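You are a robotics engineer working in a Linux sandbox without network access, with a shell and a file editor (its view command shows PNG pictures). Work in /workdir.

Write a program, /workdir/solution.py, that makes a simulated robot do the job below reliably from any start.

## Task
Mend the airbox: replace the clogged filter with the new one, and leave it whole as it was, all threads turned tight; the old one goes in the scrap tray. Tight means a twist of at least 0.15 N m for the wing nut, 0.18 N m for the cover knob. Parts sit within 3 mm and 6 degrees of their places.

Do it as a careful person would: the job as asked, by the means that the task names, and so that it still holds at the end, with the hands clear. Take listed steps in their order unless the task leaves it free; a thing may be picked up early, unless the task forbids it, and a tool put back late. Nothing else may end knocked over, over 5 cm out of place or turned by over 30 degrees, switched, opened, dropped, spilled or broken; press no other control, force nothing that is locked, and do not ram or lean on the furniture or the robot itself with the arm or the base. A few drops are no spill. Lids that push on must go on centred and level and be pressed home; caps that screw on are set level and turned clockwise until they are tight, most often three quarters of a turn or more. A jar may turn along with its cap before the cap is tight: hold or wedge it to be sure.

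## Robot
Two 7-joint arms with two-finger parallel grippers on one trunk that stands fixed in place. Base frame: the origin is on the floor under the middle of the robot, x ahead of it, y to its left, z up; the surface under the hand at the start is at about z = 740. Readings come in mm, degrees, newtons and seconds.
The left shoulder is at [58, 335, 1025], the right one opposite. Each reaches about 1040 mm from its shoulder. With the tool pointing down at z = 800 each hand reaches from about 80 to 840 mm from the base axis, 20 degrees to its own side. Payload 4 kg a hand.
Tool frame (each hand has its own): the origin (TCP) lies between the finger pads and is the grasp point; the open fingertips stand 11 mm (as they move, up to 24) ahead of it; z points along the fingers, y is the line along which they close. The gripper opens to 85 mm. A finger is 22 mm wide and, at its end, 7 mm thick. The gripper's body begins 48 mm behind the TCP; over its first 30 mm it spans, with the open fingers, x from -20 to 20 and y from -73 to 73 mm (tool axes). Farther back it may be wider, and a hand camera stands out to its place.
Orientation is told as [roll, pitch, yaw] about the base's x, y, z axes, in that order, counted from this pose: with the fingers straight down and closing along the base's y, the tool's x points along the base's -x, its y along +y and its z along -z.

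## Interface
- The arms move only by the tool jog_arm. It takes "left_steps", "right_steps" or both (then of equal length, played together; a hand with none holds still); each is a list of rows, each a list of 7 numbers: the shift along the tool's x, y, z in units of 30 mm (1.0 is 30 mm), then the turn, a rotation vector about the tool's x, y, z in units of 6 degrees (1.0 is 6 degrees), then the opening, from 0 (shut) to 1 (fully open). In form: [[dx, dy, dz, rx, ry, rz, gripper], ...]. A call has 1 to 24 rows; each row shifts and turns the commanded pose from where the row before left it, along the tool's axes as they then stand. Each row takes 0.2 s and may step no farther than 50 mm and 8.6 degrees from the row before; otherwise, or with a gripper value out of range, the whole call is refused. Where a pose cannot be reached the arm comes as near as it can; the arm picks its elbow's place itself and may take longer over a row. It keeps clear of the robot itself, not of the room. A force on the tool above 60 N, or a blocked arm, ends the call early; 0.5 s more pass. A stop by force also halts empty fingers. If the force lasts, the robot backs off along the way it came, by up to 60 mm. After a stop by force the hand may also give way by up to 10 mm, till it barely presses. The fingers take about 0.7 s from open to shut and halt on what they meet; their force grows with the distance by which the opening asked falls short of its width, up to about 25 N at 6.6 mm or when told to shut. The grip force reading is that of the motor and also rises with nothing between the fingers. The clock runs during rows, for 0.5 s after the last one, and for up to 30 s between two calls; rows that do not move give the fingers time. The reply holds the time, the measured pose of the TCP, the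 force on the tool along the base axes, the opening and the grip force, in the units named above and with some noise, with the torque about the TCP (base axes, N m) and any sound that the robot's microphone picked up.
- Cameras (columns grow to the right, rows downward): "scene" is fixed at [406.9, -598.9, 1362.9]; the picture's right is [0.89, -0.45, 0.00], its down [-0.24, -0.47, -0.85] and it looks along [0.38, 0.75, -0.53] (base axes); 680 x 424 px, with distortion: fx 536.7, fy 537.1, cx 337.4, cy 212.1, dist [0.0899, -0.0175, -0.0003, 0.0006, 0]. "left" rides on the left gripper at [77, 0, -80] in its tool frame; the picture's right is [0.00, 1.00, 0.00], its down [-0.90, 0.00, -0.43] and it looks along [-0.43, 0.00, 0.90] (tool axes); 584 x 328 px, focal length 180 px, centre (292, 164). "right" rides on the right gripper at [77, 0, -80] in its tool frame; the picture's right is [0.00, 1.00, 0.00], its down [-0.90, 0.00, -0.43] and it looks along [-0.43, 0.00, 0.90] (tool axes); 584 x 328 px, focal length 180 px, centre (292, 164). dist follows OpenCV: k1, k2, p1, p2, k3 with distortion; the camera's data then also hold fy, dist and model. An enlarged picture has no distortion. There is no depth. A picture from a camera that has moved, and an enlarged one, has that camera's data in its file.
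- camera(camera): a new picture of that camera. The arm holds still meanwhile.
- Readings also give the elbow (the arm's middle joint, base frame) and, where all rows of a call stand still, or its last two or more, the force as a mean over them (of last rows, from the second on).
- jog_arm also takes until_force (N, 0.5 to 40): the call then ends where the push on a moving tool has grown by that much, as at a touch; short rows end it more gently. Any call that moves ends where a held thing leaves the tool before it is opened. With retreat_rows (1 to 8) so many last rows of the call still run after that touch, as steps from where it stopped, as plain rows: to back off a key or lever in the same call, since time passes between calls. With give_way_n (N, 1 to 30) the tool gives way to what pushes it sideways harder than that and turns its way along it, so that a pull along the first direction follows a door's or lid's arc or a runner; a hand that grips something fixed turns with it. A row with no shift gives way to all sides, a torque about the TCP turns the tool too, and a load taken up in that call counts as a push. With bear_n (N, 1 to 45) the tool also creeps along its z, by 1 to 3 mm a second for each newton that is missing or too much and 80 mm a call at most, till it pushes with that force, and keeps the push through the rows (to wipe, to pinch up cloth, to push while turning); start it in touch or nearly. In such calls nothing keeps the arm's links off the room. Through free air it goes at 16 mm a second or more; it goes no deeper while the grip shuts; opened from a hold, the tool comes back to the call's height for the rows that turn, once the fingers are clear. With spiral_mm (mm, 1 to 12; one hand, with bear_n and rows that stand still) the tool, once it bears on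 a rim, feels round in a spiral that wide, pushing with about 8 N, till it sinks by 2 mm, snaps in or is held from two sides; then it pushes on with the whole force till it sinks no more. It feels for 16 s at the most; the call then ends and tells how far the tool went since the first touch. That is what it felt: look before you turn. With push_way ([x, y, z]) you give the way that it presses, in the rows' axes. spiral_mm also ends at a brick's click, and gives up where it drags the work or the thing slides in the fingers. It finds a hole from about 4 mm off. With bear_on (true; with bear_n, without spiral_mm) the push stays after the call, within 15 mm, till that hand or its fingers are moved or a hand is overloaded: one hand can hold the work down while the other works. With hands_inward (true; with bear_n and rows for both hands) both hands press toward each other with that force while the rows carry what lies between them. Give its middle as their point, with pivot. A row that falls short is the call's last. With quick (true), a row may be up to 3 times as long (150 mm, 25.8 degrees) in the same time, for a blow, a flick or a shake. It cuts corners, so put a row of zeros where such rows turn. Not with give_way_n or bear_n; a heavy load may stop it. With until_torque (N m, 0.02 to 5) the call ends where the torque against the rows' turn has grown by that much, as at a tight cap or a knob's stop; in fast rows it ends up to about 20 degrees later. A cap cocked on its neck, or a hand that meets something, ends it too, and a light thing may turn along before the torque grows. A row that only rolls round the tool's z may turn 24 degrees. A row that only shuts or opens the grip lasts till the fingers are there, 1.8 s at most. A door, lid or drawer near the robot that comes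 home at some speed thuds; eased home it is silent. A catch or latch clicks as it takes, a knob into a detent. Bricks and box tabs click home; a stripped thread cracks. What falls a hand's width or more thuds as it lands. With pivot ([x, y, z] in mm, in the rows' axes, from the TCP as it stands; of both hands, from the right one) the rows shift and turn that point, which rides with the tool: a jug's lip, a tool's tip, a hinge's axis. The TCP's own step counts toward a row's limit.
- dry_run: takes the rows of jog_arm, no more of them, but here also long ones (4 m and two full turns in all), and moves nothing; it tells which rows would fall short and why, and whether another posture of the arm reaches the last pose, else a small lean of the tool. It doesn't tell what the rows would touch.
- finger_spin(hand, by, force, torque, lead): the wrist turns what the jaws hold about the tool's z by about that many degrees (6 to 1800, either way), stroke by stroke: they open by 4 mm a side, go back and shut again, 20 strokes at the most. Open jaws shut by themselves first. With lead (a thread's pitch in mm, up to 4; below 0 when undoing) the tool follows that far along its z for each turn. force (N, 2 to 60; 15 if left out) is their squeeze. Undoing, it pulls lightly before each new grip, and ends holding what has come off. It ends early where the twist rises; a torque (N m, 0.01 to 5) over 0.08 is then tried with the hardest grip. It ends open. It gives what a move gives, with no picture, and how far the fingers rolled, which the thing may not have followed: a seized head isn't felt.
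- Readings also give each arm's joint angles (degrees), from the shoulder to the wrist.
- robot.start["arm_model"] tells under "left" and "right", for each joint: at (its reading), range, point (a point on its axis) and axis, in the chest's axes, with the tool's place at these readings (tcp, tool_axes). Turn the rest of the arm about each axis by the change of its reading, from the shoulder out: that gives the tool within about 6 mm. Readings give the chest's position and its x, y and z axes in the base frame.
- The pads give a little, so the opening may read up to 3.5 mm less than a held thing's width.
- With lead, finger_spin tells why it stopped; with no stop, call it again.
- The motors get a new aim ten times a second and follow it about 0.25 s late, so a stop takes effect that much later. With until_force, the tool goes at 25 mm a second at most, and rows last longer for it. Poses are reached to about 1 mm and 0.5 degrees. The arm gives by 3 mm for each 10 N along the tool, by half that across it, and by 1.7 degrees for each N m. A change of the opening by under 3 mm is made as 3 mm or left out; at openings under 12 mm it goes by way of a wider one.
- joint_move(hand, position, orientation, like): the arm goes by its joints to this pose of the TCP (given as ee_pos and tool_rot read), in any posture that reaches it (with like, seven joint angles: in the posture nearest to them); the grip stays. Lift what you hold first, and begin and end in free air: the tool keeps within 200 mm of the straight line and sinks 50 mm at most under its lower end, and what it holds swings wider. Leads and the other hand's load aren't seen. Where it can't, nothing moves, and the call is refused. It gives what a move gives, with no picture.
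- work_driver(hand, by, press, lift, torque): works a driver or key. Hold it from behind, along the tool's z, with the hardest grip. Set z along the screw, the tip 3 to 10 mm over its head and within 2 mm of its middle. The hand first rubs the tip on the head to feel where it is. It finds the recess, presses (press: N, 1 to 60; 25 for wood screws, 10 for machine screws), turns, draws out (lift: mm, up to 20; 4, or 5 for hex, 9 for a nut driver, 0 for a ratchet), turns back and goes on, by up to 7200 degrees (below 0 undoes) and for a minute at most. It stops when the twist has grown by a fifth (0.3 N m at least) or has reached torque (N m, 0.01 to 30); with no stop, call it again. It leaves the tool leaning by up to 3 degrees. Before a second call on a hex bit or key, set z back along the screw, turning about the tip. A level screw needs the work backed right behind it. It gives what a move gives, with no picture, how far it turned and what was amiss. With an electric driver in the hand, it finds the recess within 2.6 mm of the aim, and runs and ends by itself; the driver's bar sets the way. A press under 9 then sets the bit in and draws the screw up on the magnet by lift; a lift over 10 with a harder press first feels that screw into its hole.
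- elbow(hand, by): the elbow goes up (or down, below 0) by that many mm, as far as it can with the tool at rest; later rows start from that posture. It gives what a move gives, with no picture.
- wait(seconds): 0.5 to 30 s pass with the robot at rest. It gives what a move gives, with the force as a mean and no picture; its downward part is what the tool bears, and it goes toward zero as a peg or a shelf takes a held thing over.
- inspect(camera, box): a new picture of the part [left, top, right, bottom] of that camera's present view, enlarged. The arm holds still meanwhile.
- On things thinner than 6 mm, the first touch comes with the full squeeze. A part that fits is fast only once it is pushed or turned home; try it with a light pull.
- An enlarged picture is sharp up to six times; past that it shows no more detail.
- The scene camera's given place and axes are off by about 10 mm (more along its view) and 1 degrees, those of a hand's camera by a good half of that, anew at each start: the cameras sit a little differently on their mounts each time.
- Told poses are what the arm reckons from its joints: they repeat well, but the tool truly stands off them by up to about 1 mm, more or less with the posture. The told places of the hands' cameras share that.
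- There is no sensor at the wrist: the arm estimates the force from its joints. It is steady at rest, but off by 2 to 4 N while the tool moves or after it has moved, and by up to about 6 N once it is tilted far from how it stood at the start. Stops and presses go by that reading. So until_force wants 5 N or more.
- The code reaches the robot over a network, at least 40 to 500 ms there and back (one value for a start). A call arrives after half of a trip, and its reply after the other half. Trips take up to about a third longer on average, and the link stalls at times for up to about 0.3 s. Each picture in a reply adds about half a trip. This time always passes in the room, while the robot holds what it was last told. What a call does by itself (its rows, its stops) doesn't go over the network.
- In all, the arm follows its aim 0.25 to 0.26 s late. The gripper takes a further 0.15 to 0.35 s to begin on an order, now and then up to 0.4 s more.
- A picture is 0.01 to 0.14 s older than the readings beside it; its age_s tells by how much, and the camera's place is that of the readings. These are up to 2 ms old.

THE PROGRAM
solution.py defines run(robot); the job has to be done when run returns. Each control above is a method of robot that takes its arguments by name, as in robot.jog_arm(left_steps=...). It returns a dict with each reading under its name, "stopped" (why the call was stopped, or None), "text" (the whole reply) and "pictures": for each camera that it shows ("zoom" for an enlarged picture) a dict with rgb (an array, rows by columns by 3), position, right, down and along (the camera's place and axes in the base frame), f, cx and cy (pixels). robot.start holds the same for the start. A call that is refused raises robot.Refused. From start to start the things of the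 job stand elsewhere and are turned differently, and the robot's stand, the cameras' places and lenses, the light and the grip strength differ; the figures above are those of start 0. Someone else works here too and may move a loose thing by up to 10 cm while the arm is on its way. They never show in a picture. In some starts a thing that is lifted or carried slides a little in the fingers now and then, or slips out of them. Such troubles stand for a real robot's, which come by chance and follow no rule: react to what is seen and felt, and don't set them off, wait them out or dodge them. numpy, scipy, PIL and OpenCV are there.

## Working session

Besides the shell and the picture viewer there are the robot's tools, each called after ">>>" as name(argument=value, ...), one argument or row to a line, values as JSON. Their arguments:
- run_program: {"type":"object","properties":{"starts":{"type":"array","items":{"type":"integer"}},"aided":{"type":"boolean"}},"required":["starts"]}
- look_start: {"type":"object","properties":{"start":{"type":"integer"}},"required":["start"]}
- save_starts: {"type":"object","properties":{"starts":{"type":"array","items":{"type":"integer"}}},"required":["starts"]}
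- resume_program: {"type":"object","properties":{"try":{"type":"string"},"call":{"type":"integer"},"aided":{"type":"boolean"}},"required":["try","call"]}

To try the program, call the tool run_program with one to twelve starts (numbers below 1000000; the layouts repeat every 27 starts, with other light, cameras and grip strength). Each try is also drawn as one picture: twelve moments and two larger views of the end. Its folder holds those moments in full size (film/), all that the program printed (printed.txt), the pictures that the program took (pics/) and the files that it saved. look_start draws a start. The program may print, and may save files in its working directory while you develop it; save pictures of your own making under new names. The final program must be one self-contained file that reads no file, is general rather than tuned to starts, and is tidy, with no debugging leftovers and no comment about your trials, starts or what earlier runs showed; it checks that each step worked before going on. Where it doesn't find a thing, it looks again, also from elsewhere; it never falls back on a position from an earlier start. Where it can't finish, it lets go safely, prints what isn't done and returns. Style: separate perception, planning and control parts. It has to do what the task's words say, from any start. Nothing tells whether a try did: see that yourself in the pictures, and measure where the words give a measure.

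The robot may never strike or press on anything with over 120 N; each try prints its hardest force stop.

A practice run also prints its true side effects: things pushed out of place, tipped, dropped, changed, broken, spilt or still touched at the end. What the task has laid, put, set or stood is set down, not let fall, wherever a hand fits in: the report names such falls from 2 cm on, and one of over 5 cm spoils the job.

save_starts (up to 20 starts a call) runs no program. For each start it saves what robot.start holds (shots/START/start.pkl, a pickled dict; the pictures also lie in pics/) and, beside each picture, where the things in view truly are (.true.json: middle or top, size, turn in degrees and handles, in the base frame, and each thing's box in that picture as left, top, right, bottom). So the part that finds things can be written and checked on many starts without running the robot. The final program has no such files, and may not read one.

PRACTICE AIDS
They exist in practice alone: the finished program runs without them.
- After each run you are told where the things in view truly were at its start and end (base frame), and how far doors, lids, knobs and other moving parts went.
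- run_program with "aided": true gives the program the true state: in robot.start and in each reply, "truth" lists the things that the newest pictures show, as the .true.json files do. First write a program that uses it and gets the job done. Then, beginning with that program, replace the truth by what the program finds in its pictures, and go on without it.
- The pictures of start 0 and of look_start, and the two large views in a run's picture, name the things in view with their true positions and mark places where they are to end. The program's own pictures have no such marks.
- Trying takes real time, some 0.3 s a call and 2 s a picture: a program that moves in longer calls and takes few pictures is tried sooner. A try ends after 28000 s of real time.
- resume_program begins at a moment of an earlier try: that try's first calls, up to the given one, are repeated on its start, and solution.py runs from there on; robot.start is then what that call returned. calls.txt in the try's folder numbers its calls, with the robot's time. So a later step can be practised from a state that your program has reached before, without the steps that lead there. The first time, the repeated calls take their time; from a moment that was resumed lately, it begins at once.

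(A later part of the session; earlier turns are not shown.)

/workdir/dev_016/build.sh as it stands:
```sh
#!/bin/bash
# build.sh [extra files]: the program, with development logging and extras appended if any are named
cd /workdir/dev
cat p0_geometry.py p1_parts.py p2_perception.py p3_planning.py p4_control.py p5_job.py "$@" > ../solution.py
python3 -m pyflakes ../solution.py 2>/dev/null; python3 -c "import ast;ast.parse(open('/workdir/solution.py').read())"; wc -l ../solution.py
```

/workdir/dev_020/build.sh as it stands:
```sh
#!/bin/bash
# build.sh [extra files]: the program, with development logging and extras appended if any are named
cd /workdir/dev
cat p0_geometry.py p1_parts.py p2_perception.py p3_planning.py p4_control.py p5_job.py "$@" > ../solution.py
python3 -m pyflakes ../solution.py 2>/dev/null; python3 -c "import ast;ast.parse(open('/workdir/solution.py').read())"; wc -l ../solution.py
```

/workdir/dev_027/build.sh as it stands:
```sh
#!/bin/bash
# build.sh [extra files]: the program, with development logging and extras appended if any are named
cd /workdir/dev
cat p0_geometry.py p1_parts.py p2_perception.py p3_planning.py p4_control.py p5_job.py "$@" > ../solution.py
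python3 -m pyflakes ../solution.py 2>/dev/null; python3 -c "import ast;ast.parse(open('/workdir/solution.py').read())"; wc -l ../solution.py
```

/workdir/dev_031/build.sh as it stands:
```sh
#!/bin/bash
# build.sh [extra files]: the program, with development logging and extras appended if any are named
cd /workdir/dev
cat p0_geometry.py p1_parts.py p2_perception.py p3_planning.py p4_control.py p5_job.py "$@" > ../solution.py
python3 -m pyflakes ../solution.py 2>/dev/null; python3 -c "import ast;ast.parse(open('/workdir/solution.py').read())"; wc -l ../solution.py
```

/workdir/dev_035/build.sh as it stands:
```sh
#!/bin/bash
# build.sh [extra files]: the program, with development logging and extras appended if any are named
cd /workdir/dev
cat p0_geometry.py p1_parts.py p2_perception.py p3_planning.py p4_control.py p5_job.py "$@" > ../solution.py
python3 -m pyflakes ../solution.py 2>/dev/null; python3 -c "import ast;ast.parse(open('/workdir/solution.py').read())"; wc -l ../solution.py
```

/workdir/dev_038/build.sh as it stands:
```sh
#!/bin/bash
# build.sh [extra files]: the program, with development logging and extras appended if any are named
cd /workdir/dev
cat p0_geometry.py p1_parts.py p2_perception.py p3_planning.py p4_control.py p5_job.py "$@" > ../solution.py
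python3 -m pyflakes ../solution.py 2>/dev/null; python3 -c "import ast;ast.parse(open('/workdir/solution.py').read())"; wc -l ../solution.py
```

```bash
cd /workdir/dev; sed -n 1,420p p5_job.py
```

```text
# ======================================================================================================================
# The job
# ======================================================================================================================

TIGHT = 0.28                # N m: enough over what is asked to cover the error of the torque's reading
TRIES = 12
LOOKOUT = TABLE + 195       # the z from which a hand looks for a lost part


class Job:
    def __init__(self, robot):
        readings = dict(robot.start)
        self.arms = [Arm(robot, side, readings) for side in ('left', 'right')]
        self.main = self.helper = None
        self.table = Table()
        self.poses = self.table.poses
        self.homes = {}                 # each part's pose on the stud
        self.threads = Counter()        # for each thread, the degrees through which it held when it was undone
        self.slack = 0.0                # the degrees through which the thread in hand is sure to run free
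        self.to_do = ['find the airbox, the new filter and the tray',
                      *(f'take off the {part.name}' for part in STACK),
                      'put the clogged filter in the tray',
                      *(f'fit the {part.name}' for part in (NEW_FILTER, *reversed(STACK)))]

    def run(self):
        self.survey()
        self.done()
        for part in STACK:
            self.retry(self.set_aside, part)
            self.done()
        self.retry(self.scrap, OLD_FILTER)
        self.done()
        for part in (NEW_FILTER, *reversed(STACK)):
            self.retry(self.mount, part)
            self.done()
        self.park(self.main)

    def done(self):
        print('done:', self.to_do.pop(0))

    def retry(self, step, part):
        lost = None
        for tries_left in reversed(range(TRIES)):
            try:
                if lost:
                    self.recover(*lost)
                return step(part)
            except Mishap as mishap:
                if not tries_left:
                    raise
                print(f'{mishap}; looking for it again')
                lost = mishap.part, self.back_off(mishap.part)

    def back_off(self, part):
        """Open and lift the hand that lost or missed a part; gives the pose in which the part was last known."""
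        last = self.poses.pop(part, None)
        for arm in self.arms:
            last = arm.load_pose if arm.load else last
            self.let_go(arm)
        return last

    def let_go(self, arm):
        if arm.opening == 0:
            arm.open(min(arm.span + 12, FULL_OPENING))
        self.withdraw(arm, LOOKOUT)

    def give_up(self):
        """Put down what is held, at a free place or else where it is, and take the hands away."""
        for arm in self.arms:
            with suppress(Trouble):
                if arm.load and (length(xy_of(arm.load_pose) - self.stud) > 12 or self.lift_off_stud(arm)):
                    self.put_down(arm, free_place(self.table, arm.load, [arm.reach], xy_of(arm.pose)))
            with suppress(Mishap):
                if arm.load:
                    arm.lower(-10, 3)
            self.let_go(arm)

    # ---- Getting about -----------------------------------------------------------------------------------------------

    @property
    def stud(self):
        return xy_of(self.poses[BASE])

    def go(self, arm, goal):
        arm.take_stock()
        far = length(xy_of(goal) - xy_of(arm.pose)) > 30
        if arm.load and far:
            stopped = arm.follow(low_route(self.table, arm.reach, arm.load, arm.aim, goal, arm.points), 25)
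        else:
            tops = np.maximum(self.table.tops(), TABLE + 50 * far)
            stopped = any(arm.move(corner, 25 if arm.load else 40)
                          for corner in route(tops, arm.reach, arm.aim, arm.roll, goal, arm.points))
        if stopped or (arm.take_stock() and arm.move(goal)):
            raise Trouble(f'the {arm.side} hand ran into something')

    def go_over(self, arm, pose):
        """Take the hand, upright, to this pose, or as far above it as there has to be for room."""
        hand = upright(pose)
        z = lowest_z(np.maximum(self.table.tops(), TABLE), hand, arm.points)
        self.go(arm, at_height(hand, max(hand[2, 3], z)))

    def straighten(self, arm):
        if tilt_of(arm.aim) > 20:
            self.go_over(arm, arm.aim)
        if arm.wound_up and tilt_of(arm.aim) < 10 and not arm.load:
            arm.move(at_height(arm.aim, TABLE + 320))
            arm.unwind()

    def travel(self, arm, goal):
        """Take the hand to a pose. It leans and straightens only on the spot, or else its wrist may flip over."""
        self.straighten(arm)
        if tilt_of(goal) > 20:
            self.go_over(arm, goal)
        self.go(arm, goal)

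    def withdraw(self, arm, z):
        """Draw the hand back along its fingers, and then up to this z at least."""
        if arm.aim[2, 3] < z - 1 or tilt_of(arm.aim) > 20:
            arm.move(arm.aim @ nudge([0, 0, 40, 0, 0, 0]), 10)
            self.straighten(arm)
            arm.move(at_height(arm.aim, max(arm.aim[2, 3], z)))

    def arm_near(self, xy):
        """The main hand if it can work upright at this place, else the nearer one."""
        if self.main.reach.distance(xy) <= UPRIGHT_REACH:
            return self.main
        return min(self.arms, key=lambda arm: arm.reach.distance(xy))

    def arm_for(self, part):
        return self.arm_near(xy_of(self.poses[part]))

    def park(self, arm):
        spot = np.array([420.0, 470.0 * arm.sign])
        if length(xy_of(arm.pose) - spot) > 10:
            self.withdraw(arm, LOOKOUT)
            roll = np.clip(arm.roll, -MAX_ROLL, MAX_ROLL)
            self.travel(arm, level_pose(spot, TABLE + 290, arm.reach.yaw_for(spot, roll)))

    def make_room_for(self, arm):
        for other in self.arms:
            if other is not arm:
                self.park(other)

    def hand_over(self, arm, xy, z, roll):
        self.straighten(arm)
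        self.go_over(arm, level_pose(xy, z, arm.reach.yaw_for(xy, roll)))

    # ---- Looking -----------------------------------------------------------------------------------------------------

    def look(self, arm, part, guess, radius):
        """The part near the guess and the right way up, as the hand sees it from where it is; or None."""
        view = arm.close_view(apply(guess, [0, 0, 0.8 * part.height]), 1.1 * part.radius + radius)
        sighting = locate(view, part, guess, radius, ANY_HEIGHT, self.table.solids(without=part))
        if not sighting or abs(sighting.pose[2, 3] - guess[2, 3]) > DEPTH_DOUBT:
            return None
        return None if upside_down(part, sighting.pose, [view]) else sighting

    def scan(self, arm, view, part, z):
        """Take a close look at the likeliest places for an upright part in a wide view."""
        spots = lifted(self.table.spots(part, xy_of(arm.pose), 600)[:, :2], z)
        found = candidates(view, part, spots, [UPRIGHT], self.table.solids(without=part))
        for merit, guess in best_apart(found, 4, 25.0):
            sighting = merit > 0.1 and self.look(arm, part, guess, 12)
            if sighting:
                return sighting
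        return None

    def lookouts(self):
        """Takes the hands, one after the other, to places high over the table."""
        yield from self.arms
        for arm in self.arms:
            xy = 550 * heading(bearing(xy_of(arm.pose)))
            self.hand_over(arm, xy, TABLE + 310, -20 * arm.sign)
            yield arm
        for arm in self.arms:
            self.make_room_for(arm)
            for angle, roll in ((5, 60), (25, -60), (45, 0)):
                self.hand_over(arm, 530 * heading(angle * arm.sign), TABLE + 310, roll * arm.sign)
                yield arm

    def survey(self):
        wanted = {COVER: TABLE + COVER.seat, NEW_FILTER: TABLE, TRAY: TABLE}
        views = []
        for arm in self.arms:
            self.straighten(arm)
        for arm in self.lookouts():
            views.append(arm.wide_view())
            for part, z in list(wanted.items()):
                sighting = self.scan(arm, views[-1], part, z)
                if sighting:
                    self.poses[part] = level_pose(xy_of(sighting.pose), wanted.pop(part), yaw_of(sighting.pose))
            if not wanted and len(views) > 1:
                break
        if wanted:
            raise Trouble('not found: ' + ', '.join(part.name for part in wanted))
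        self.note_airbox(xy_of(self.poses[COVER]), yaw_of(self.poses[COVER]))
        self.main, self.helper = sorted(self.arms, key=lambda arm: arm.reach.distance(self.stud) - 5 * arm.sign)
        self.park(self.helper)
        views += self.measure_airbox()
        self.table.survey(views)
        with suppress(Trouble):
            self.table.passage = xy_of(self.common_place(NEW_FILTER))
        for part in (TRAY, NEW_FILTER):
            self.table.keep_free(self.stud, xy_of(self.poses[part]) if self.arm_for(part) is self.main
                                 else xy_of(self.common_place(NEW_FILTER)))

    def note_airbox(self, stud, yaw):
        """The carburettor, along the base's y, lies on the side away from the robot."""
        yaw = bearing(stud) - 90 + wrap(yaw - bearing(stud) + 90, 180)
        self.poses[BASE] = level_pose(stud, TABLE, yaw)
        for part in FILTERS + STACK:
            self.homes[part] = level_pose(stud, TABLE + part.seat, yaw)
        self.poses.update({part: self.homes[part] for part in (OLD_FILTER, *STACK)})

    def measure_airbox(self):
        """Look at the airbox from all round: that gives the stud's place and the error of the hand's camera."""
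        arm, views, sightings = self.main, [], []
        for roll, z in ((-110, 205), (-40, 190), (35, 205), (110, 185), (0, 215), (-75, 200)):
            self.hand_over(arm, self.stud, TABLE + z, roll * arm.sign)
            arm.send([], rest=1)
            views.append(arm.wide_view())
            view = arm.close_view(apply(self.poses[COVER], [0, 0, 90]), 66)
            cover = locate(view, COVER, self.poses[COVER], 25, ANY_HEIGHT, KNOB.planes_at(self.poses[KNOB]),
                           12 if sightings else 90)
            knob = cover and locate(view, KNOB, moved(cover.pose, dz=COVER.height), 4, ANY_HEIGHT)
            if knob:
                sightings += [cover, knob]
                self.note_airbox(xy_of(knob.pose), yaw_of(cover.pose))
                self.poses[KNOB] = level_pose(self.stud, TABLE + KNOB.seat, yaw_of(knob.pose))
            if len(sightings) >= 8:
                error, poses, miss = reconcile(sightings, {part: self.poses[part] for part in (COVER, KNOB)},
                                               STANDING, CAMERA_ERROR)
                if miss < 1.0:
                    arm.camera_error = error
                    self.note_airbox(xy_of(poses[KNOB]), yaw_of(poses[COVER]))
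                    self.poses.update(poses)
                    for view in views:
                        view.camera = view.told @ arm.camera_error
                    return views
        raise Trouble('the airbox could not be measured')

    def seen_on_stud(self, arm, part, guess):
        """Look for a part on the stud from several sides, at each height at which it can rest there."""
        aslant = wrap(yaw_of(guess) + 60 - arm.reach.yaw_for(self.stud, 0), 180)
        as_it_is = np.clip(arm.roll, -MAX_ROLL, MAX_ROLL) if length(xy_of(arm.pose) - self.stud) < 5 else 0
        heights = [part.seat, *(ledge for ledge in part.ledges if ledge > part.seat + 12)]
        heights.sort(key=lambda height: abs(TABLE + height - guess[2, 3]))
        for roll in (aslant if part is NUT else as_it_is, 50, -50, 110):
            self.hand_over(arm, self.stud, TABLE + max(part.seat + part.grip, STUD_TOP) + 35, roll)
            for height in heights:
                sighting = self.look(arm, part, level_pose(self.stud, TABLE + height, yaw_of(guess)), 6)
                if sighting and length(xy_of(sighting.pose) - self.stud) < 12:
                    self.poses[part] = sighting.pose
                    return True
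        return False

    def find_on_stud(self, arm, part):
        if not self.seen_on_stud(arm, part, self.poses[part]):
            raise Mishap(part, 'is not to be seen on the stud')
        return self.poses[part]

    def find_on_table(self, arm, part):
        """Hover over an upright part and find its pose."""
        for _ in range(3):
            guess = self.poses[part]
            self.travel(arm, self.hover_over(arm, part, guess))
            sighting = self.look(arm, part, guess, 14)
            if not sighting:
                raise Mishap(part, 'is not as it was')
            if arm is self.main and abs(sighting.pose[2, 3] - guess[2, 3]) < 3:
                sighting = fit(sighting.view, part, at_height(sighting.pose, guess[2, 3]), sighting.pose, STANDING,
                               self.table.solids(without=part))
            self.poses[part] = level_pose(xy_of(sighting.pose), guess[2, 3], yaw_of(sighting.pose))
            if length(xy_of(sighting.pose) - xy_of(sighting.view.hand)) < 20:
                break
        return self.poses[part]

    def hover_over(self, arm, part, pose):
        if part is TRAY:
            return moved(self.hover_over(arm, OLD_FILTER, pose), dz=60)
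        hand = best_grasp(self.table.tops(without=part), arm.reach, part, pose)[1]
        return at_height(hand, max(hand[2, 3] + 45, TABLE + 90))

    def check_hold(self, arm):
        """See how the part lies in the fingers and tell whether that showed; only the main hand sees well enough."""
        if arm is not self.main:
            return False
        part = arm.load
        view = arm.close_view(apply(arm.load_pose, [0, 0, 0.8 * part.height]), 1.1 * part.radius + 8)
        swing = np.array([0, 0, 0, 0, 0, 36 if part is NUT else 0])     # the pads hold it by its round hub
        sightings = [locate(view, part, view.hand @ arm.held, 8, HELD + swing, within=swing[5])]
        if not sightings[0] or sightings[0].share < 0.7:
            sightings += [locate(view, part, view.hand @ slide @ arm.held, 8, SLID + swing, within=swing[5])
                          for slide in SLIDES]
        sighting = max(filter(None, sightings), key=lambda s: s.share + 0.15 * (s is sightings[0]), default=None)
        if sighting:
            arm.held = inverse(view.hand) @ sighting.pose
        return sighting is not None

    # ---- Getting a lost part back ------------------------------------------------------------------------------------

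    def recover(self, part, last):
        """Find a part however it has come to lie, and see that it is on the stud or stands free on the table."""
        if length(xy_of(last) - self.stud) < 25 and self.seen_on_stud(self.main, part, last):
            return
        pose = self.search(part, part.place_at(last))
        if pose[:3, 0] @ last[:3, 0] < 0:
            pose = pose @ nudge([0, 0, 0, 0, 0, 180])
        if part is NUT and abs(tilt_of(pose) - 90) < 15:
            pose = self.tip_onto_wings(pose)
        self.poses[part] = pose
        arm = self.arm_for(part)
        if part is TRAY or (tilt_of(pose) < 5 and self.stands_free(arm, part, pose)):
            self.poses[part] = level_pose(xy_of(pose), TABLE, yaw_of(pose))
        else:
            self.make_room_for(arm)
            self.stand_up(arm, part, pose)

    def stands_free(self, arm, part, pose):
        return (pose[2, 3] < TABLE + 3.5 and arm.reach.distance(xy_of(pose)) < UPRIGHT_REACH
                and values_at(self.table.room(without=part), xy_of(pose)) > part.radius
                and best_grasp(self.table.tops(without=part), arm.reach, part, pose)[0] < 1.3)

    def viewpoints(self, centre):
        """Where to look from, as (place, roll): all round the centre first, then all over the table."""
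        places = GRID[20::36, 20::36][self.table.bare[20::36, 20::36]]
        places = [xy for xy in places if any(320 < arm.reach.distance(xy) < 760 for arm in self.arms)]
        places.sort(key=lambda xy: length(xy - centre))
        return [(centre, roll) for roll in (0, 115, -115, 55)] + [(xy, roll) for roll in (-60, 60) for xy in places]

    def search(self, part, centre):
        """The pose of a part that may lie anywhere and anyhow."""
        for xy, roll in self.viewpoints(centre):
            arm = self.arm_near(xy)
            self.make_room_for(arm)
            arm.open(FULL_OPENING)
            self.hand_over(arm, xy, LOOKOUT + part.radius / 2, roll)
            view, others = arm.sharp_view(), self.table.solids()
            found = candidates(view, part, self.table.spots(part, xy, 190), [UPRIGHT, *part.rests], others)
            starts = [rocked(view, part, pose, others) for _, pose in best_apart(
                [(merit, pose) for merit, pose in found if self.table.has_room_for(part, pose)], 25, 3.0)]
            sightings = [fit(view, part, start, start, LOOSE, others) for start in starts]
            found = [(s.share, s.pose) for s in sightings if believable(s, others)
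                     and self.table.has_room_for(part, self.judged(arm, part, s.pose))]
            for _, guess in best_apart(found, 2, 3.0):
                pose = self.confirm(part, guess)
                if pose is not None:
                    return pose
        raise Trouble(f'the {part.name} is lost')

    def judged(self, arm, part, pose):
        """The likely pose of a part that this hand has seen; the helper's camera tells a height only roughly."""
        return pose if arm is self.main else self.table.settled(part, pose)

    def confirm(self, part, guess):
        """The pose on which close looks from three sides agree; or None."""
        arm = self.arm_near(part.place_at(guess))
        self.make_room_for(arm)
        sightings, others = [], self.table.solids()
        for looks, roll in enumerate((0, 110, -110, -55, 55), 1):
            self.hand_over(arm, part.place_at(guess), apply(guess, part.corners)[:, 2].max() + 60, roll)
            view = arm.close_view(apply(guess, part.middle), 1.2 * max(part.radius, length(part.middle)) + 16)
            sighting = locate(view, part, guess, 14, LOOSE, others, within=6)
            if sighting:
                sightings.append(sighting)
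                guess = sighting.pose
            if 3 in (len(sightings), looks - len(sightings)):
                break
        if len(sightings) < 2:
            return None
        if part is KNOB:
            other_way = [fit(s.view, part, *[part.turned_over(s.pose)] * 2, LOOSE, others) for s in sightings]
            sightings = max(sightings, other_way, key=lambda group: sum(s.share for s in group))
        doubt = CAMERA_ERROR / (20 if arm is self.main else 1)
        error, poses, miss = reconcile(sightings, {part: sightings[-1].pose}, LOOSE, doubt)
        pose = poses[part]
        if upside_down(part, pose, [sighting.view for sighting in sightings]):
            pose = part.turned_over(pose)
        pose = self.judged(arm, part, pose)
        agreed = miss < 1.2 and length(error[:3, 3]) < 2 + 2.5 * length(doubt[:3])
        return pose if agreed and part.foot_at(pose) > TABLE - 7 and self.table.has_room_for(part, pose) else None

    def tip_onto_wings(self, pose):
        """The nut on its side gives no good hold; pressed down by its wings, it tips onto them. Gives its new pose."""
        arm = self.arm_near(xy_of(pose))
        hand = wing_press(self.table, arm.reach, pose)
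        if hand is None:
            return pose
        arm.open(WING_GAP)
        self.travel(arm, moved(hand, dz=22))
        arm.settle(moved(hand, dz=22), 0.6)
        arm.shift(-22, 1.5, until_force=8)
        self.withdraw(arm, TABLE + 90)
        return self.search(NUT, NUT.place_at(pose))

    def stand_up(self, arm, part, pose):
        """Take a part as it lies, and put it down at a free place as nearly upright as the hand can."""
        for width, hand, standing in pinches(self.table, arm.reach, part, pose)[:30]:
            if arm.can_reach(hand):
                break
        else:
            raise Trouble(f'the {part.name} lies where no hand can get at it')
        arm.open(min(width + 12, FULL_OPENING))
        points = hand_points(arm.opening)
        self.travel(arm, hand @ nudge([0, 0, 45, 0, 0, 0]))
        self.close_in(arm, part, hand, width)
        arm.held = inverse(hand) @ pose
        del self.poses[part]
        arm.shift(30, 8, until_force=20)
        while arm.load:
            self.straighten(arm)
            goals = standing_places(self.table, arm.reach, part, standing, arm.held, points)
            self.set_down(arm, next(filter(arm.can_reach, goals)), TABLE)
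        self.find_on_table(arm, part)

    # ---- Taking and putting ------------------------------------------------------------------------------------------

    @staticmethod
    def close_in(arm, part, hand, span):
        """Go the last bit to a part with the jaws open, and shut them."""
```

```bash
cd /workdir/dev; sed -n 421,900p p5_job.py
```

```text
        if length(steps_of(inverse(arm.reach.leaned(hand)) @ arm.pose)[3:]) > 8:
            raise Mishap(part, 'could not be reached')
        if arm.move(hand, 5, until_force=12) and length((inverse(hand) @ arm.pose)[:3, 3]) > 2.5:
            raise Mishap(part, 'was in the way of the fingers')
        arm.settle(hand, 0.6)
        arm.shut_on(part, span)

    def grasp(self, arm, part, hand):
        """Take an upright part from above."""
        self.travel(arm, at_height(hand, max(arm.aim[2, 3], hand[2, 3] + 25)))
        arm.move(moved(hand, dz=part.height - part.grip + 28))
        self.close_in(arm, part, hand, part.width)
        seen = inverse(arm.pose) @ self.poses[part]
        squared = yaw_of(seen) - wrap(yaw_of(seen), part.period or 1)
        arm.held = level_pose([seen[0, 3], 0], seen[2, 3], squared)

    def pick_up(self, arm, part):
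        """The helper sees less exactly, so it opens wider; a filter it takes deeper, since no stud limits its hold."""
        self.make_room_for(arm)
        arm.open(part.opening if arm is self.main else FULL_OPENING)
        hand = best_grasp(self.table.tops(without=part), arm.reach, part, self.find_on_table(arm, part))[1]
        self.grasp(arm, part, moved(hand, dz=-10 if arm is self.helper and part in FILTERS else 0))
        del self.poses[part]
        arm.shift(30, 8)
        self.check_hold(arm)

    def put_down(self, arm, place):
        """Put the held part upright at a place on the table or in the tray, or near by if that place is taken."""
        while arm.load:
            hand = best_grasp(self.table.tops(), arm.reach, arm.load, place)[1]
            pose = level_pose(xy_of(place), place[2, 3], yaw_of(hand) + yaw_of(arm.held))
            if not self.set_down(arm, pose @ inverse(arm.held), place[2, 3]):
                place = free_place(self.table, arm.load, [arm.reach], xy_of(place))

    def put_aside(self, arm):
        self.put_down(arm, free_place(self.table, arm.load, [arm.reach], self.stud + [0, 60 * arm.sign]))

    def set_down(self, arm, goal, z):
        """Take the hand to this pose and let go, if a level at this z is felt there; tells whether it did.

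        A part that touches too early, and by the same amount at a second place, has only slid down the fingers.
        """
        part = arm.load
        self.travel(arm, moved(goal, dz=38))
        height = (goal @ arm.held)[2, 3] - TABLE
        sag = 11 + tilt_of(goal) / 3
        touched = arm.lower(height + 12, 5) or arm.lower(height - sag, 1.2)
        before, arm.early = arm.early, arm.load_height - height
        if not touched or (arm.early > sag and abs(arm.early - before) > 2):
            print(f'the {part.name} does not come to rest where it should; choosing another place')
            self.table.block(part.place_at(arm.load_pose), part.radius, max(part.foot_at(arm.load_pose), TABLE + 10))
            arm.shift(30)
            return False
        self.poses[part] = level_pose(xy_of(arm.load_pose), z, yaw_of(arm.load_pose))
        arm.open(min(arm.span + 12, FULL_OPENING))
        self.withdraw(arm, max(arm.aim[2, 3] + 45, TABLE + 90))
        return True

    def take_off(self, part):
        """Take a part off the stud, unscrewing it if it is threaded, and hold it over the stud."""
        arm = self.main
        self.make_room_for(arm)
        arm.open(part.opening)
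        pose = self.find_on_stud(arm, part)
        if part.pitch:
            self.unscrew(arm, part)
        else:
            self.grasp(arm, part, best_grasp(np.zeros(GRID.shape[:2]), arm.reach, part, pose)[1])
        del self.poses[part]
        if not self.lift_off_stud(arm):
            raise Trouble(f'the {part.name} does not come off the stud')
        self.check_hold(arm)

    @staticmethod
    def lift_off_stud(arm):
        return not arm.shift(STUD_TOP + 10 - arm.load_height, 5, until_force=15)

    def set_aside(self, part):
        if self.table.on_stud(part):
            self.take_off(part)
            self.put_aside(self.main)
            self.find_on_table(self.main, part)

    def scrap(self, part):
        carrier = self.arm_for(TRAY)
        if self.table.on_stud(part):
            if carrier is self.main:
                self.find_on_table(carrier, TRAY)
                self.take_off(part)
            else:
                place = self.passing_place(part)
                self.take_off(part)
                self.put_down(self.main, place)
        if not carrier.load:
            self.bring_near(carrier, part)
            self.make_room_for(carrier)
            self.find_on_table(carrier, TRAY)
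            self.pick_up(carrier, part)
        self.put_down(carrier, moved(self.poses[TRAY], dz=TRAY_FLOOR))
        self.find_on_table(carrier, part)
        self.find_on_table(carrier, TRAY)
        if not self.table.in_tray(part):
            raise Mishap(part, 'is not in the tray')

    def bring_near(self, taker, part):
        """Put a part that this hand could not take upright at a place where it can."""
        if taker.reach.distance(xy_of(self.poses[part])) > UPRIGHT_REACH:
            arm = self.arm_for(part)
            place = free_place(self.table, part, [arm.reach], self.stud) if arm is taker else self.passing_place(part)
            self.pick_up(arm, part)
            self.put_down(arm, place)

    def common_place(self, part):
        return free_place(self.table, part, [self.main.reach, self.helper.reach], self.stud)

    def passing_place(self, part):
        """A free place that both hands reach; if there is none, the parts that stand there are put elsewhere."""
        with suppress(Trouble):
            return self.common_place(part)
        for other in (NEW_FILTER, *STACK):
            if other is part or self.table.on_stud(other):
                continue
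            if self.table.in_passage(other, xy_of(self.poses[other])):
                self.pick_up(self.main, other)
                self.put_aside(self.main)
        return self.common_place(part)

    def mount(self, part):
        """Put a part on the stud and see that it is home. One that has fallen onto the stud is put on afresh."""
        arm = self.main
        if self.table.on_stud(part):
            self.take_off(part)
        else:
            self.bring_near(arm, part)
            self.pick_up(arm, part)
        if not self.lower_onto_stud(arm, part) or (part.pitch and not self.start_thread(arm, part)):
            if not self.lift_off_stud(arm):
                raise Trouble(f'the {part.name} is stuck on the stud')
            self.check_hold(arm)
            self.put_aside(arm)
            raise Mishap(part, 'did not go onto the stud')
        if part.pitch:
            self.screw_down(arm, part)
        else:
            self.let_go_on_stud(arm, part)
        arm.shift(30)
        off = inverse(self.homes[part]) @ self.find_on_stud(arm, part)
        if length(off[:2, 3]) > 3 or abs(off[2, 3]) > 3:
            raise Mishap(part, 'is not home')

    def let_go_on_stud(self, arm, part):
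        self.poses[part] = level_pose(self.stud, arm.load_pose[2, 3], yaw_of(arm.load_pose))
        arm.open(part.opening)

    def lower_onto_stud(self, arm, part):
        """Lower the held part down the stud, slowly wherever it may catch; tells whether it got there."""
        turns = np.arange(0, 360, 360 if part is COVER else 15 if part.pitch or not part.period else part.period)
        home = min((self.homes[part] @ nudge([0, 0, 0, 0, 0, angle]) for angle in turns),
                   key=lambda pose: abs(arm.reach.roll(pose @ inverse(arm.held)) - part.stroke / 2))

        def hand_at(height):
            return at_height(home, TABLE + height) @ inverse(arm.held)

        self.travel(arm, hand_at(STUD_TOP + 10))
        self.check_hold(arm)
        arm.move(hand_at(STUD_TOP + 10))
        if part.ledges[0] < STUD_TOP:
            arm.move(hand_at(part.ledges[0] + 10), 4, until_force=7)
        rest = part.seat + part.pitch * (self.threads[part] + part.stroke / 2) / 360
        for ledge in (*part.ledges, rest):
            if arm.load_height < rest + 1 or not self.feed(arm, ledge + 4, 4, rest):
                break
            if ledge != rest and abs(arm.load_height - ledge - 4) < 2:
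                arm.settle(hand_at(ledge + 4), 0.3, arm.held[:3, 3])
            if not self.feed(arm, ledge - 9, 1, rest):
                break
        return arm.load_height < rest + 3 and tilt_of(arm.load_pose) < 8

    def feed(self, arm, height, step, rest):
        """Lower the held part on the stud; tells whether it got to this height, or to the one where it is to rest.

        Where it catches, the hand feels round for the way, unless the part has come to hang askew in the fingers.
        """
        for _ in range(3):
            if not arm.lower(height, step) or arm.load_height < rest + 1.5:
                return True
            if not self.check_hold(arm) or tilt_of(arm.load_pose) > 5 or length(xy_of(arm.load_pose) - self.stud) > 5:
                return False
            if arm.load_height > rest + 1.5:
                arm.send([], rest=2, bear_n=8, spiral_mm=3)
        return False

    # ---- Threads -----------------------------------------------------------------------------------------------------

    def hand_on_stud(self, arm, part, roll):
        """The hold on a threaded part at which the wrist's roll is nearest to this."""
        pose = self.poses[part]
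        off = wrap(arm.reach.yaw_for(self.stud, roll) - yaw_of(pose), part.period)
        options = [roll - off + step for step in (0, part.period, -part.period)]
        roll = next(option for option in options if abs(option) <= MAX_ROLL)
        return level_pose(self.stud, pose[2, 3] + part.grip, arm.reach.yaw_for(self.stud, roll))

    def regrip(self, arm, part, roll, turned):
        """Let go of a part that has been turned so far on its thread, turn the wrist back and take it again."""
        self.poses[part] = level_pose(self.stud, self.poses[part][2, 3] + part.pitch * turned / 360,
                                      yaw_of(arm.load_pose))
        hand = self.hand_on_stud(arm, part, roll)
        arm.open(part.opening)
        arm.play(arm.spun(arm.reach.roll(hand) - arm.roll, 20) + [hand], rest=1)
        arm.settle(hand, 0.8)
        arm.shut_on(part, part.width)
        arm.held = inverse(hand) @ self.poses[part]

    @staticmethod
    def lifts_off(arm):
        """Try the held part with a light pull."""
        z = arm.pose[2, 3]
        arm.move(at_height(arm.aim, z + 4), rest=2)
        return arm.pose[2, 3] - z > 2.7

    def unscrew(self, arm, part):
        self.grasp(arm, part, self.hand_on_stud(arm, part, -part.stroke / 2))
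        total = 0
        while total < 15 * 360:
            angle = part.stroke / 2 - arm.roll
            arm.play(arm.spun(angle, 20 if total else 6))
            if self.lifts_off(arm):
                return
            total += angle
            self.threads[part] = max(self.threads[part], total)
            self.regrip(arm, part, -part.stroke / 2, angle)
        raise Trouble(f'the {part.name} does not come off its thread')

    def start_thread(self, arm, part):
        """Turn the part about the stud under a light push; tells whether it no longer lifts off."""
        for _ in range(6):
            start, axis = arm.pose, level_pose(self.stud, 0, 0)
            arm.play([moved(axis @ nudge([0, 0, 0, 0, 0, -a]) @ inverse(axis) @ start, dz=-1.5 - part.pitch * a / 360)
                      for a in np.arange(8, arm.roll + part.stroke / 2, 8)])
            if not self.lifts_off(arm):
                self.slack = self.threads[part] - 1.5 * part.stroke
                self.poses[part] = level_pose(self.stud, TABLE + part.seat + part.pitch * self.threads[part] / 360, 0)
                return True
            arm.play(arm.spun(part.stroke / 2 - arm.roll, 20))
            arm.lower(arm.load_height - 12, 1)
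        return False

    def screw_down(self, arm, part):
        """Run the part down its thread, fast as far as that is sure to be free, then slowly till it is tight."""
        turned = 0
        for _ in range(round(15 * 360 / part.stroke)):
            self.regrip(arm, part, part.stroke / 2, turned)
            start = arm.roll
            if self.slack < part.stroke:
                if self.tighten(arm, part):
                    return
            elif arm.play(arm.spun(-part.stroke / 2 - start, 20), until_torque=0.5):
                self.slack = 0
            turned = arm.roll - start
            self.slack += turned
        raise Trouble(f'the {part.name} does not come tight')

    def tighten(self, arm, part):
        """One slow stroke, in small steps once a twist sets in. What counts is the twist that goes as the jaws open."""
        width, small_steps = arm.width, 0
        while arm.roll > 5 - part.stroke / 2:
            if small_steps:
                small_steps -= 1
                arm.play(arm.spun(-2.5, 2.5), rest=3)
            elif arm.play(arm.spun(max(-part.stroke / 2 - arm.roll, -40), 2), rest=3, until_torque=0.35):
                small_steps = 10
                continue
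            twist = arm.twist
            if twist > TIGHT + 0.12 or arm.width > width + 1.5:
                self.poses[part] = level_pose(self.stud, self.poses[part][2, 3], yaw_of(arm.load_pose))
                arm.open(part.opening)
                arm.send([], rest=3)
                return twist - arm.twist > TIGHT
        return False


def run(robot):
    job = Job(robot)
    try:
        job.run()
    except (Trouble, robot.Refused) as trouble:
        print(f'stopping: {trouble}')
        try:
            job.give_up()
        except (Trouble, robot.Refused) as further:
            print(f'while letting go: {further}')
        print('not done: ' + '; '.join(job.to_do))
```

```bash
cd /workdir/dev && ./build.sh && awk 'length>120' ../solution.py | wc -l && grep -n "truth\|open(\"\|log.txt\|dbg" ../solution.py | head; rm -rf ../dev_041; mkdir ../dev_041; cp p?_*.py ../dev_041/; cp ../solution.py ../dev_041/solution.py; md5sum ../solution.py
```

```text
1985 ../solution.py
0
d44825aa0c0b0f29ac97d43cf33f5664  ../solution.py
```

>>> run_program(
  starts=[2000,2003,2006,2009,2011,2013,2016,2018,2020,2022,2024,2026],
)

```text
start 2000: the program ran to its end; ended at 1031 s after 490 calls; force stops 0; side effects: none; picture: runs/041_start2000/film.png
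truly, at the start (base frame, mm): new filter middle [496.0, -143.0, 765.0], turned -13.0 degrees; airbox cover middle [600.0, 0.0, 819.0], turned -90.0 degrees; cover knob middle [600.0, 0.0, 878.0], turned -90.0 degrees; scrap tray top [623.0, 206.0, 744.0], turned -119.0 degrees
truly, at the end (base frame, mm): new filter middle [600.0, 0.0, 795.0], turned -90.0 degrees; airbox cover middle [600.0, 0.0, 819.0], turned -90.0 degrees; cover knob middle [600.0, 0.0, 878.0], turned 141.0 degrees; clogged filter middle [625.0, 208.0, 769.0], turned 60.0 degrees; scrap tray top [623.0, 206.0, 744.0], turned -119.0 degrees; scrap tray middle [623.0, 206.0, 755.0], turned -119.0 degrees
done: find the airbox, the new filter and the tray
done: take off the cover knob
done: take off the cover
done: take off the wing nut
done: take off the sealing plate
done: put the clogged filter in the tray
done: fit the new filter
done: fit the sealing plate
done: fit the wing nut
done: fit the cover
done: fit the cover knob

start 2003: the program ran to its end; ended at 1013 s after 482 calls; force stops 0; side effects: none; picture: runs/041_start2003/film.png
truly, at the start (base frame, mm): new filter middle [472.0, -18.0, 765.0], turned 122.0 degrees; airbox cover middle [600.0, 0.0, 819.0], turned -90.0 degrees; cover knob middle [600.0, 0.0, 878.0], turned -90.0 degrees; scrap tray top [471.0, 183.0, 744.0], turned -83.0 degrees; scrap tray middle [471.0, 183.0, 755.0], turned -83.0 degrees
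truly, at the end (base frame, mm): new filter middle [601.0, 0.0, 795.0], turned 90.0 degrees; airbox cover middle [600.0, 0.0, 819.0], turned -89.0 degrees; cover knob middle [600.0, 0.0, 878.0], turned -109.0 degrees; clogged filter middle [471.0, 182.0, 769.0], turned -83.0 degrees; scrap tray top [471.0, 183.0, 744.0], turned -83.0 degrees; scrap tray middle [471.0, 183.0, 755.0], turned -83.0 degrees
done: find the airbox, the new filter and the tray
done: take off the cover knob
done: take off the cover
done: take off the wing nut
done: take off the sealing plate
done: put the clogged filter in the tray
done: fit the new filter
done: fit the sealing plate
done: fit the wing nut
done: fit the cover
done: fit the cover knob

start 2006: the program ran to its end; ended at 1059 s after 487 calls; force stops 0; side effects: none; picture: runs/041_start2006/film.png
truly, at the start (base frame, mm): new filter middle [542.0, 5.0, 765.0], turned 167.0 degrees; airbox cover middle [650.0, 50.0, 819.0], turned -90.0 degrees; cover knob middle [650.0, 50.0, 878.0], turned -90.0 degrees; scrap tray top [608.0, 256.0, 744.0], turned -111.0 degrees; scrap tray middle [608.0, 256.0, 755.0], turned -111.0 degrees
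truly, at the end (base frame, mm): new filter middle [651.0, 49.0, 795.0], turned 90.0 degrees; airbox cover middle [651.0, 50.0, 819.0], turned -90.0 degrees; cover knob middle [650.0, 50.0, 878.0], turned -106.0 degrees; clogged filter middle [610.0, 258.0, 769.0], turned 69.0 degrees; scrap tray top [608.0, 256.0, 744.0], turned -111.0 degrees; scrap tray middle [608.0, 256.0, 755.0], turned -111.0 degrees
done: find the airbox, the new filter and the tray
done: take off the cover knob
done: take off the cover
done: take off the wing nut
done: take off the sealing plate
done: put the clogged filter in the tray
done: fit the new filter
done: fit the sealing plate
done: fit the wing nut
done: fit the cover
done: fit the cover knob

start 2009: the program ran to its end; ended at 1018 s after 487 calls; force stops 0; side effects: none; picture: runs/041_start2009/film.png
truly, at the start (base frame, mm): new filter middle [499.0, 40.0, 765.0], turned -176.0 degrees; airbox cover middle [650.0, 100.0, 819.0], turned -90.0 degrees; cover knob middle [650.0, 100.0, 878.0], turned -90.0 degrees; scrap tray top [644.0, 351.0, 744.0], turned -95.0 degrees
truly, at the end (base frame, mm): new filter middle [651.0, 100.0, 795.0], turned 90.0 degrees; airbox cover middle [650.0, 99.0, 819.0], turned -90.0 degrees; cover knob middle [650.0, 100.0, 878.0], turned -91.0 degrees; scrap tray middle [644.0, 351.0, 755.0], turned -95.0 degrees
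done: find the airbox, the new filter and the tray
done: take off the cover knob
done: take off the cover
done: take off the wing nut
done: take off the sealing plate
done: put the clogged filter in the tray
done: fit the new filter
done: fit the sealing plate
done: fit the wing nut
done: fit the cover
done: fit the cover knob

start 2011: the program ran to its end; ended at 1070 s after 514 calls; force stops 0; side effects: none; picture: runs/041_start2011/film.png
truly, at the start (base frame, mm): new filter middle [611.0, -232.0, 765.0], turned 120.0 degrees; airbox cover middle [600.0, 0.0, 819.0], turned -90.0 degrees; cover knob middle [600.0, 0.0, 878.0], turned -90.0 degrees; scrap tray top [489.0, 236.0, 744.0], turned -82.0 degrees; scrap tray middle [489.0, 236.0, 755.0], turned -82.0 degrees
truly, at the end (base frame, mm): new filter middle [601.0, 0.0, 795.0], turned 90.0 degrees; airbox cover middle [601.0, 0.0, 819.0], turned -90.0 degrees; cover knob middle [600.0, 0.0, 878.0], turned -99.0 degrees; clogged filter middle [489.0, 236.0, 769.0], turned -82.0 degrees; scrap tray top [489.0, 236.0, 744.0], turned -82.0 degrees; scrap tray middle [489.0, 236.0, 755.0], turned -82.0 degrees
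done: find the airbox, the new filter and the tray
done: take off the cover knob
done: take off the cover
done: take off the wing nut
done: take off the sealing plate
done: put the clogged filter in the tray
done: fit the new filter
done: fit the sealing plate
done: fit the wing nut
done: fit the cover
done: fit the cover knob

start 2013: the program ran to its end; ended at 1137 s after 522 calls; force stops 0; side effects: none; picture: runs/041_start2013/film.png
truly, at the start (base frame, mm): new filter middle [725.0, -233.0, 765.0], turned -72.0 degrees; airbox cover middle [650.0, 0.0, 819.0], turned -90.0 degrees; cover knob middle [650.0, 0.0, 878.0], turned -90.0 degrees; scrap tray top [761.0, 182.0, 744.0], turned -88.0 degrees
truly, at the end (base frame, mm): new filter middle [651.0, 0.0, 795.0], turned -90.0 degrees; airbox cover middle [650.0, 1.0, 819.0], turned -90.0 degrees; cover knob middle [650.0, 0.0, 878.0], turned -103.0 degrees; clogged filter middle [763.0, 181.0, 769.0], turned -88.0 degrees
done: find the airbox, the new filter and the tray
done: take off the cover knob
done: take off the cover
the wing nut left the fingers; looking for it again
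done: take off the wing nut
done: take off the sealing plate
done: put the clogged filter in the tray
done: fit the new filter
done: fit the sealing plate
done: fit the wing nut
done: fit the cover
done: fit the cover knob

start 2016: the program ran to its end; ended at 1107 s after 521 calls; force stops 0; side effects: none; picture: runs/041_start2016/film.png
truly, at the start (base frame, mm): new filter middle [524.0, -212.0, 765.0], turned -106.0 degrees; airbox cover middle [650.0, -50.0, 819.0], turned -90.0 degrees; cover knob middle [650.0, -50.0, 878.0], turned -90.0 degrees; scrap tray top [543.0, 154.0, 744.0], turned -109.0 degrees; scrap tray middle [543.0, 154.0, 755.0], turned -109.0 degrees
truly, at the end (base frame, mm): new filter middle [650.0, -49.0, 795.0], turned -90.0 degrees; airbox cover middle [651.0, -50.0, 819.0], turned -90.0 degrees; cover knob middle [650.0, -50.0, 878.0], turned -107.0 degrees; clogged filter middle [540.0, 154.0, 769.0], turned 72.0 degrees; scrap tray top [543.0, 154.0, 744.0], turned -109.0 degrees; scrap tray middle [543.0, 154.0, 755.0], turned -109.0 degrees
done: find the airbox, the new filter and the tray
done: take off the cover knob
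done: take off the cover
done: take off the wing nut
done: take off the sealing plate
done: put the clogged filter in the tray
done: fit the new filter
done: fit the sealing plate
done: fit the wing nut
done: fit the cover
done: fit the cover knob

start 2018: the program ran to its end; ended at 225 s after 107 calls; force stops 0; side effects: none; picture: runs/041_start2018/film.png
truly, at the start (base frame, mm): new filter middle [557.0, -246.0, 765.0], turned 144.0 degrees; airbox cover middle [650.0, -50.0, 819.0], turned -90.0 degrees; cover knob middle [650.0, -50.0, 878.0], turned -90.0 degrees; scrap tray top [555.0, 149.0, 744.0], turned -86.0 degrees; scrap tray middle [555.0, 149.0, 755.0], turned -86.0 degrees
truly, at the end (base frame, mm): new filter middle [557.0, -246.0, 765.0], turned 144.0 degrees; airbox cover middle [649.0, -50.0, 819.0], turned -90.0 degrees; cover knob middle [481.0, -10.0, 750.0], turned 157.0 degrees; clogged filter middle [650.0, -50.0, 795.0], turned -90.0 degrees; scrap tray top [555.0, 149.0, 744.0], turned -86.0 degrees; scrap tray middle [555.0, 149.0, 755.0], turned -86.0 degrees; leaflet middle [958.0, -143.0, 873.0], turned -89.0 degrees
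done: find the airbox, the new filter and the tray
done: take off the cover knob
stopping: there is no room on the table for the cover
not done: take off the cover; take off the wing nut; take off the sealing plate; put the clogged filter in the tray; fit the new filter; fit the sealing plate; fit the wing nut; fit the cover; fit the cover knob

start 2020: the program ran to its end; ended at 1140 s after 527 calls; force stops 0; side effects: none; picture: runs/041_start2020/film.png
truly, at the start (base frame, mm): new filter middle [560.0, -174.0, 765.0], turned 20.0 degrees; airbox cover middle [650.0, 0.0, 819.0], turned -90.0 degrees; cover knob middle [650.0, 0.0, 878.0], turned -90.0 degrees; scrap tray top [539.0, 235.0, 744.0], turned -83.0 degrees; scrap tray middle [539.0, 235.0, 755.0], turned -83.0 degrees
truly, at the end (base frame, mm): new filter middle [651.0, 0.0, 795.0], turned -90.0 degrees; airbox cover middle [651.0, 0.0, 819.0], turned -90.0 degrees; cover knob middle [650.0, 0.0, 878.0], turned -101.0 degrees; scrap tray middle [539.0, 235.0, 755.0], turned -83.0 degrees
done: find the airbox, the new filter and the tray
done: take off the cover knob
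done: take off the cover
done: take off the wing nut
done: take off the sealing plate
done: put the clogged filter in the tray
done: fit the new filter
done: fit the sealing plate
done: fit the wing nut
done: fit the cover
done: fit the cover knob

start 2022: the program ran to its end; ended at 1166 s after 521 calls; force stops 0; side effects: none; picture: runs/041_start2022/film.png
truly, at the start (base frame, mm): new filter middle [561.0, -189.0, 765.0], turned -31.0 degrees; airbox cover middle [650.0, 50.0, 819.0], turned -90.0 degrees; cover knob middle [650.0, 50.0, 878.0], turned -90.0 degrees; scrap tray top [663.0, 315.0, 744.0], turned -113.0 degrees
truly, at the end (base frame, mm): new filter middle [650.0, 49.0, 795.0], turned -90.0 degrees; airbox cover middle [650.0, 50.0, 819.0], turned -90.0 degrees; cover knob middle [650.0, 50.0, 878.0], turned -103.0 degrees; clogged filter middle [663.0, 318.0, 769.0], turned 67.0 degrees; scrap tray middle [663.0, 315.0, 755.0], turned -113.0 degrees
done: find the airbox, the new filter and the tray
done: take off the cover knob
done: take off the cover
done: take off the wing nut
done: take off the sealing plate
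done: put the clogged filter in the tray
done: fit the new filter
done: fit the sealing plate
done: fit the wing nut
done: fit the cover
done: fit the cover knob

start 2024: the program ran to its end; ended at 1288 s after 519 calls; force stops 0; side effects: none; picture: runs/041_start2024/film.png
truly, at the start (base frame, mm): new filter middle [668.0, -107.0, 765.0], turned 159.0 degrees; airbox cover middle [650.0, 50.0, 819.0], turned -90.0 degrees; cover knob middle [650.0, 50.0, 878.0], turned -90.0 degrees; scrap tray top [594.0, 224.0, 744.0], turned -84.0 degrees; scrap tray middle [594.0, 224.0, 755.0], turned -84.0 degrees
truly, at the end (base frame, mm): new filter middle [650.0, 49.0, 795.0], turned 90.0 degrees; airbox cover middle [651.0, 50.0, 819.0], turned -90.0 degrees; cover knob middle [650.0, 50.0, 878.0], turned -109.0 degrees; scrap tray middle [594.0, 224.0, 755.0], turned -84.0 degrees
done: find the airbox, the new filter and the tray
done: take off the cover knob
done: take off the cover
done: take off the wing nut
done: take off the sealing plate
done: put the clogged filter in the tray
done: fit the new filter
done: fit the sealing plate
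done: fit the wing nut
done: fit the cover
done: fit the cover knob

start 2026: the program ran to its end; ended at 1255 s after 526 calls; force stops 0; side effects: none; picture: runs/041_start2026/film.png
truly, at the start (base frame, mm): new filter middle [616.0, -230.0, 765.0], turned -17.0 degrees; airbox cover middle [650.0, 0.0, 819.0], turned -90.0 degrees; cover knob middle [650.0, 0.0, 878.0], turned -90.0 degrees; scrap tray top [635.0, 250.0, 744.0], turned -54.0 degrees
truly, at the end (base frame, mm): new filter middle [650.0, 0.0, 795.0], turned -90.0 degrees; airbox cover middle [650.0, 0.0, 819.0], turned -90.0 degrees; cover knob middle [650.0, 0.0, 878.0], turned -104.0 degrees; clogged filter middle [634.0, 250.0, 769.0], turned -54.0 degrees; scrap tray top [635.0, 250.0, 744.0], turned -54.0 degrees; scrap tray middle [635.0, 250.0, 755.0], turned -54.0 degrees
done: find the airbox, the new filter and the tray
done: take off the cover knob
done: take off the cover
done: take off the wing nut
done: take off the sealing plate
done: put the clogged filter in the tray
the new filter is not as it was; looking for it again
done: fit the new filter
done: fit the sealing plate
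done: fit the wing nut
done: fit the cover
done: fit the cover knob
```

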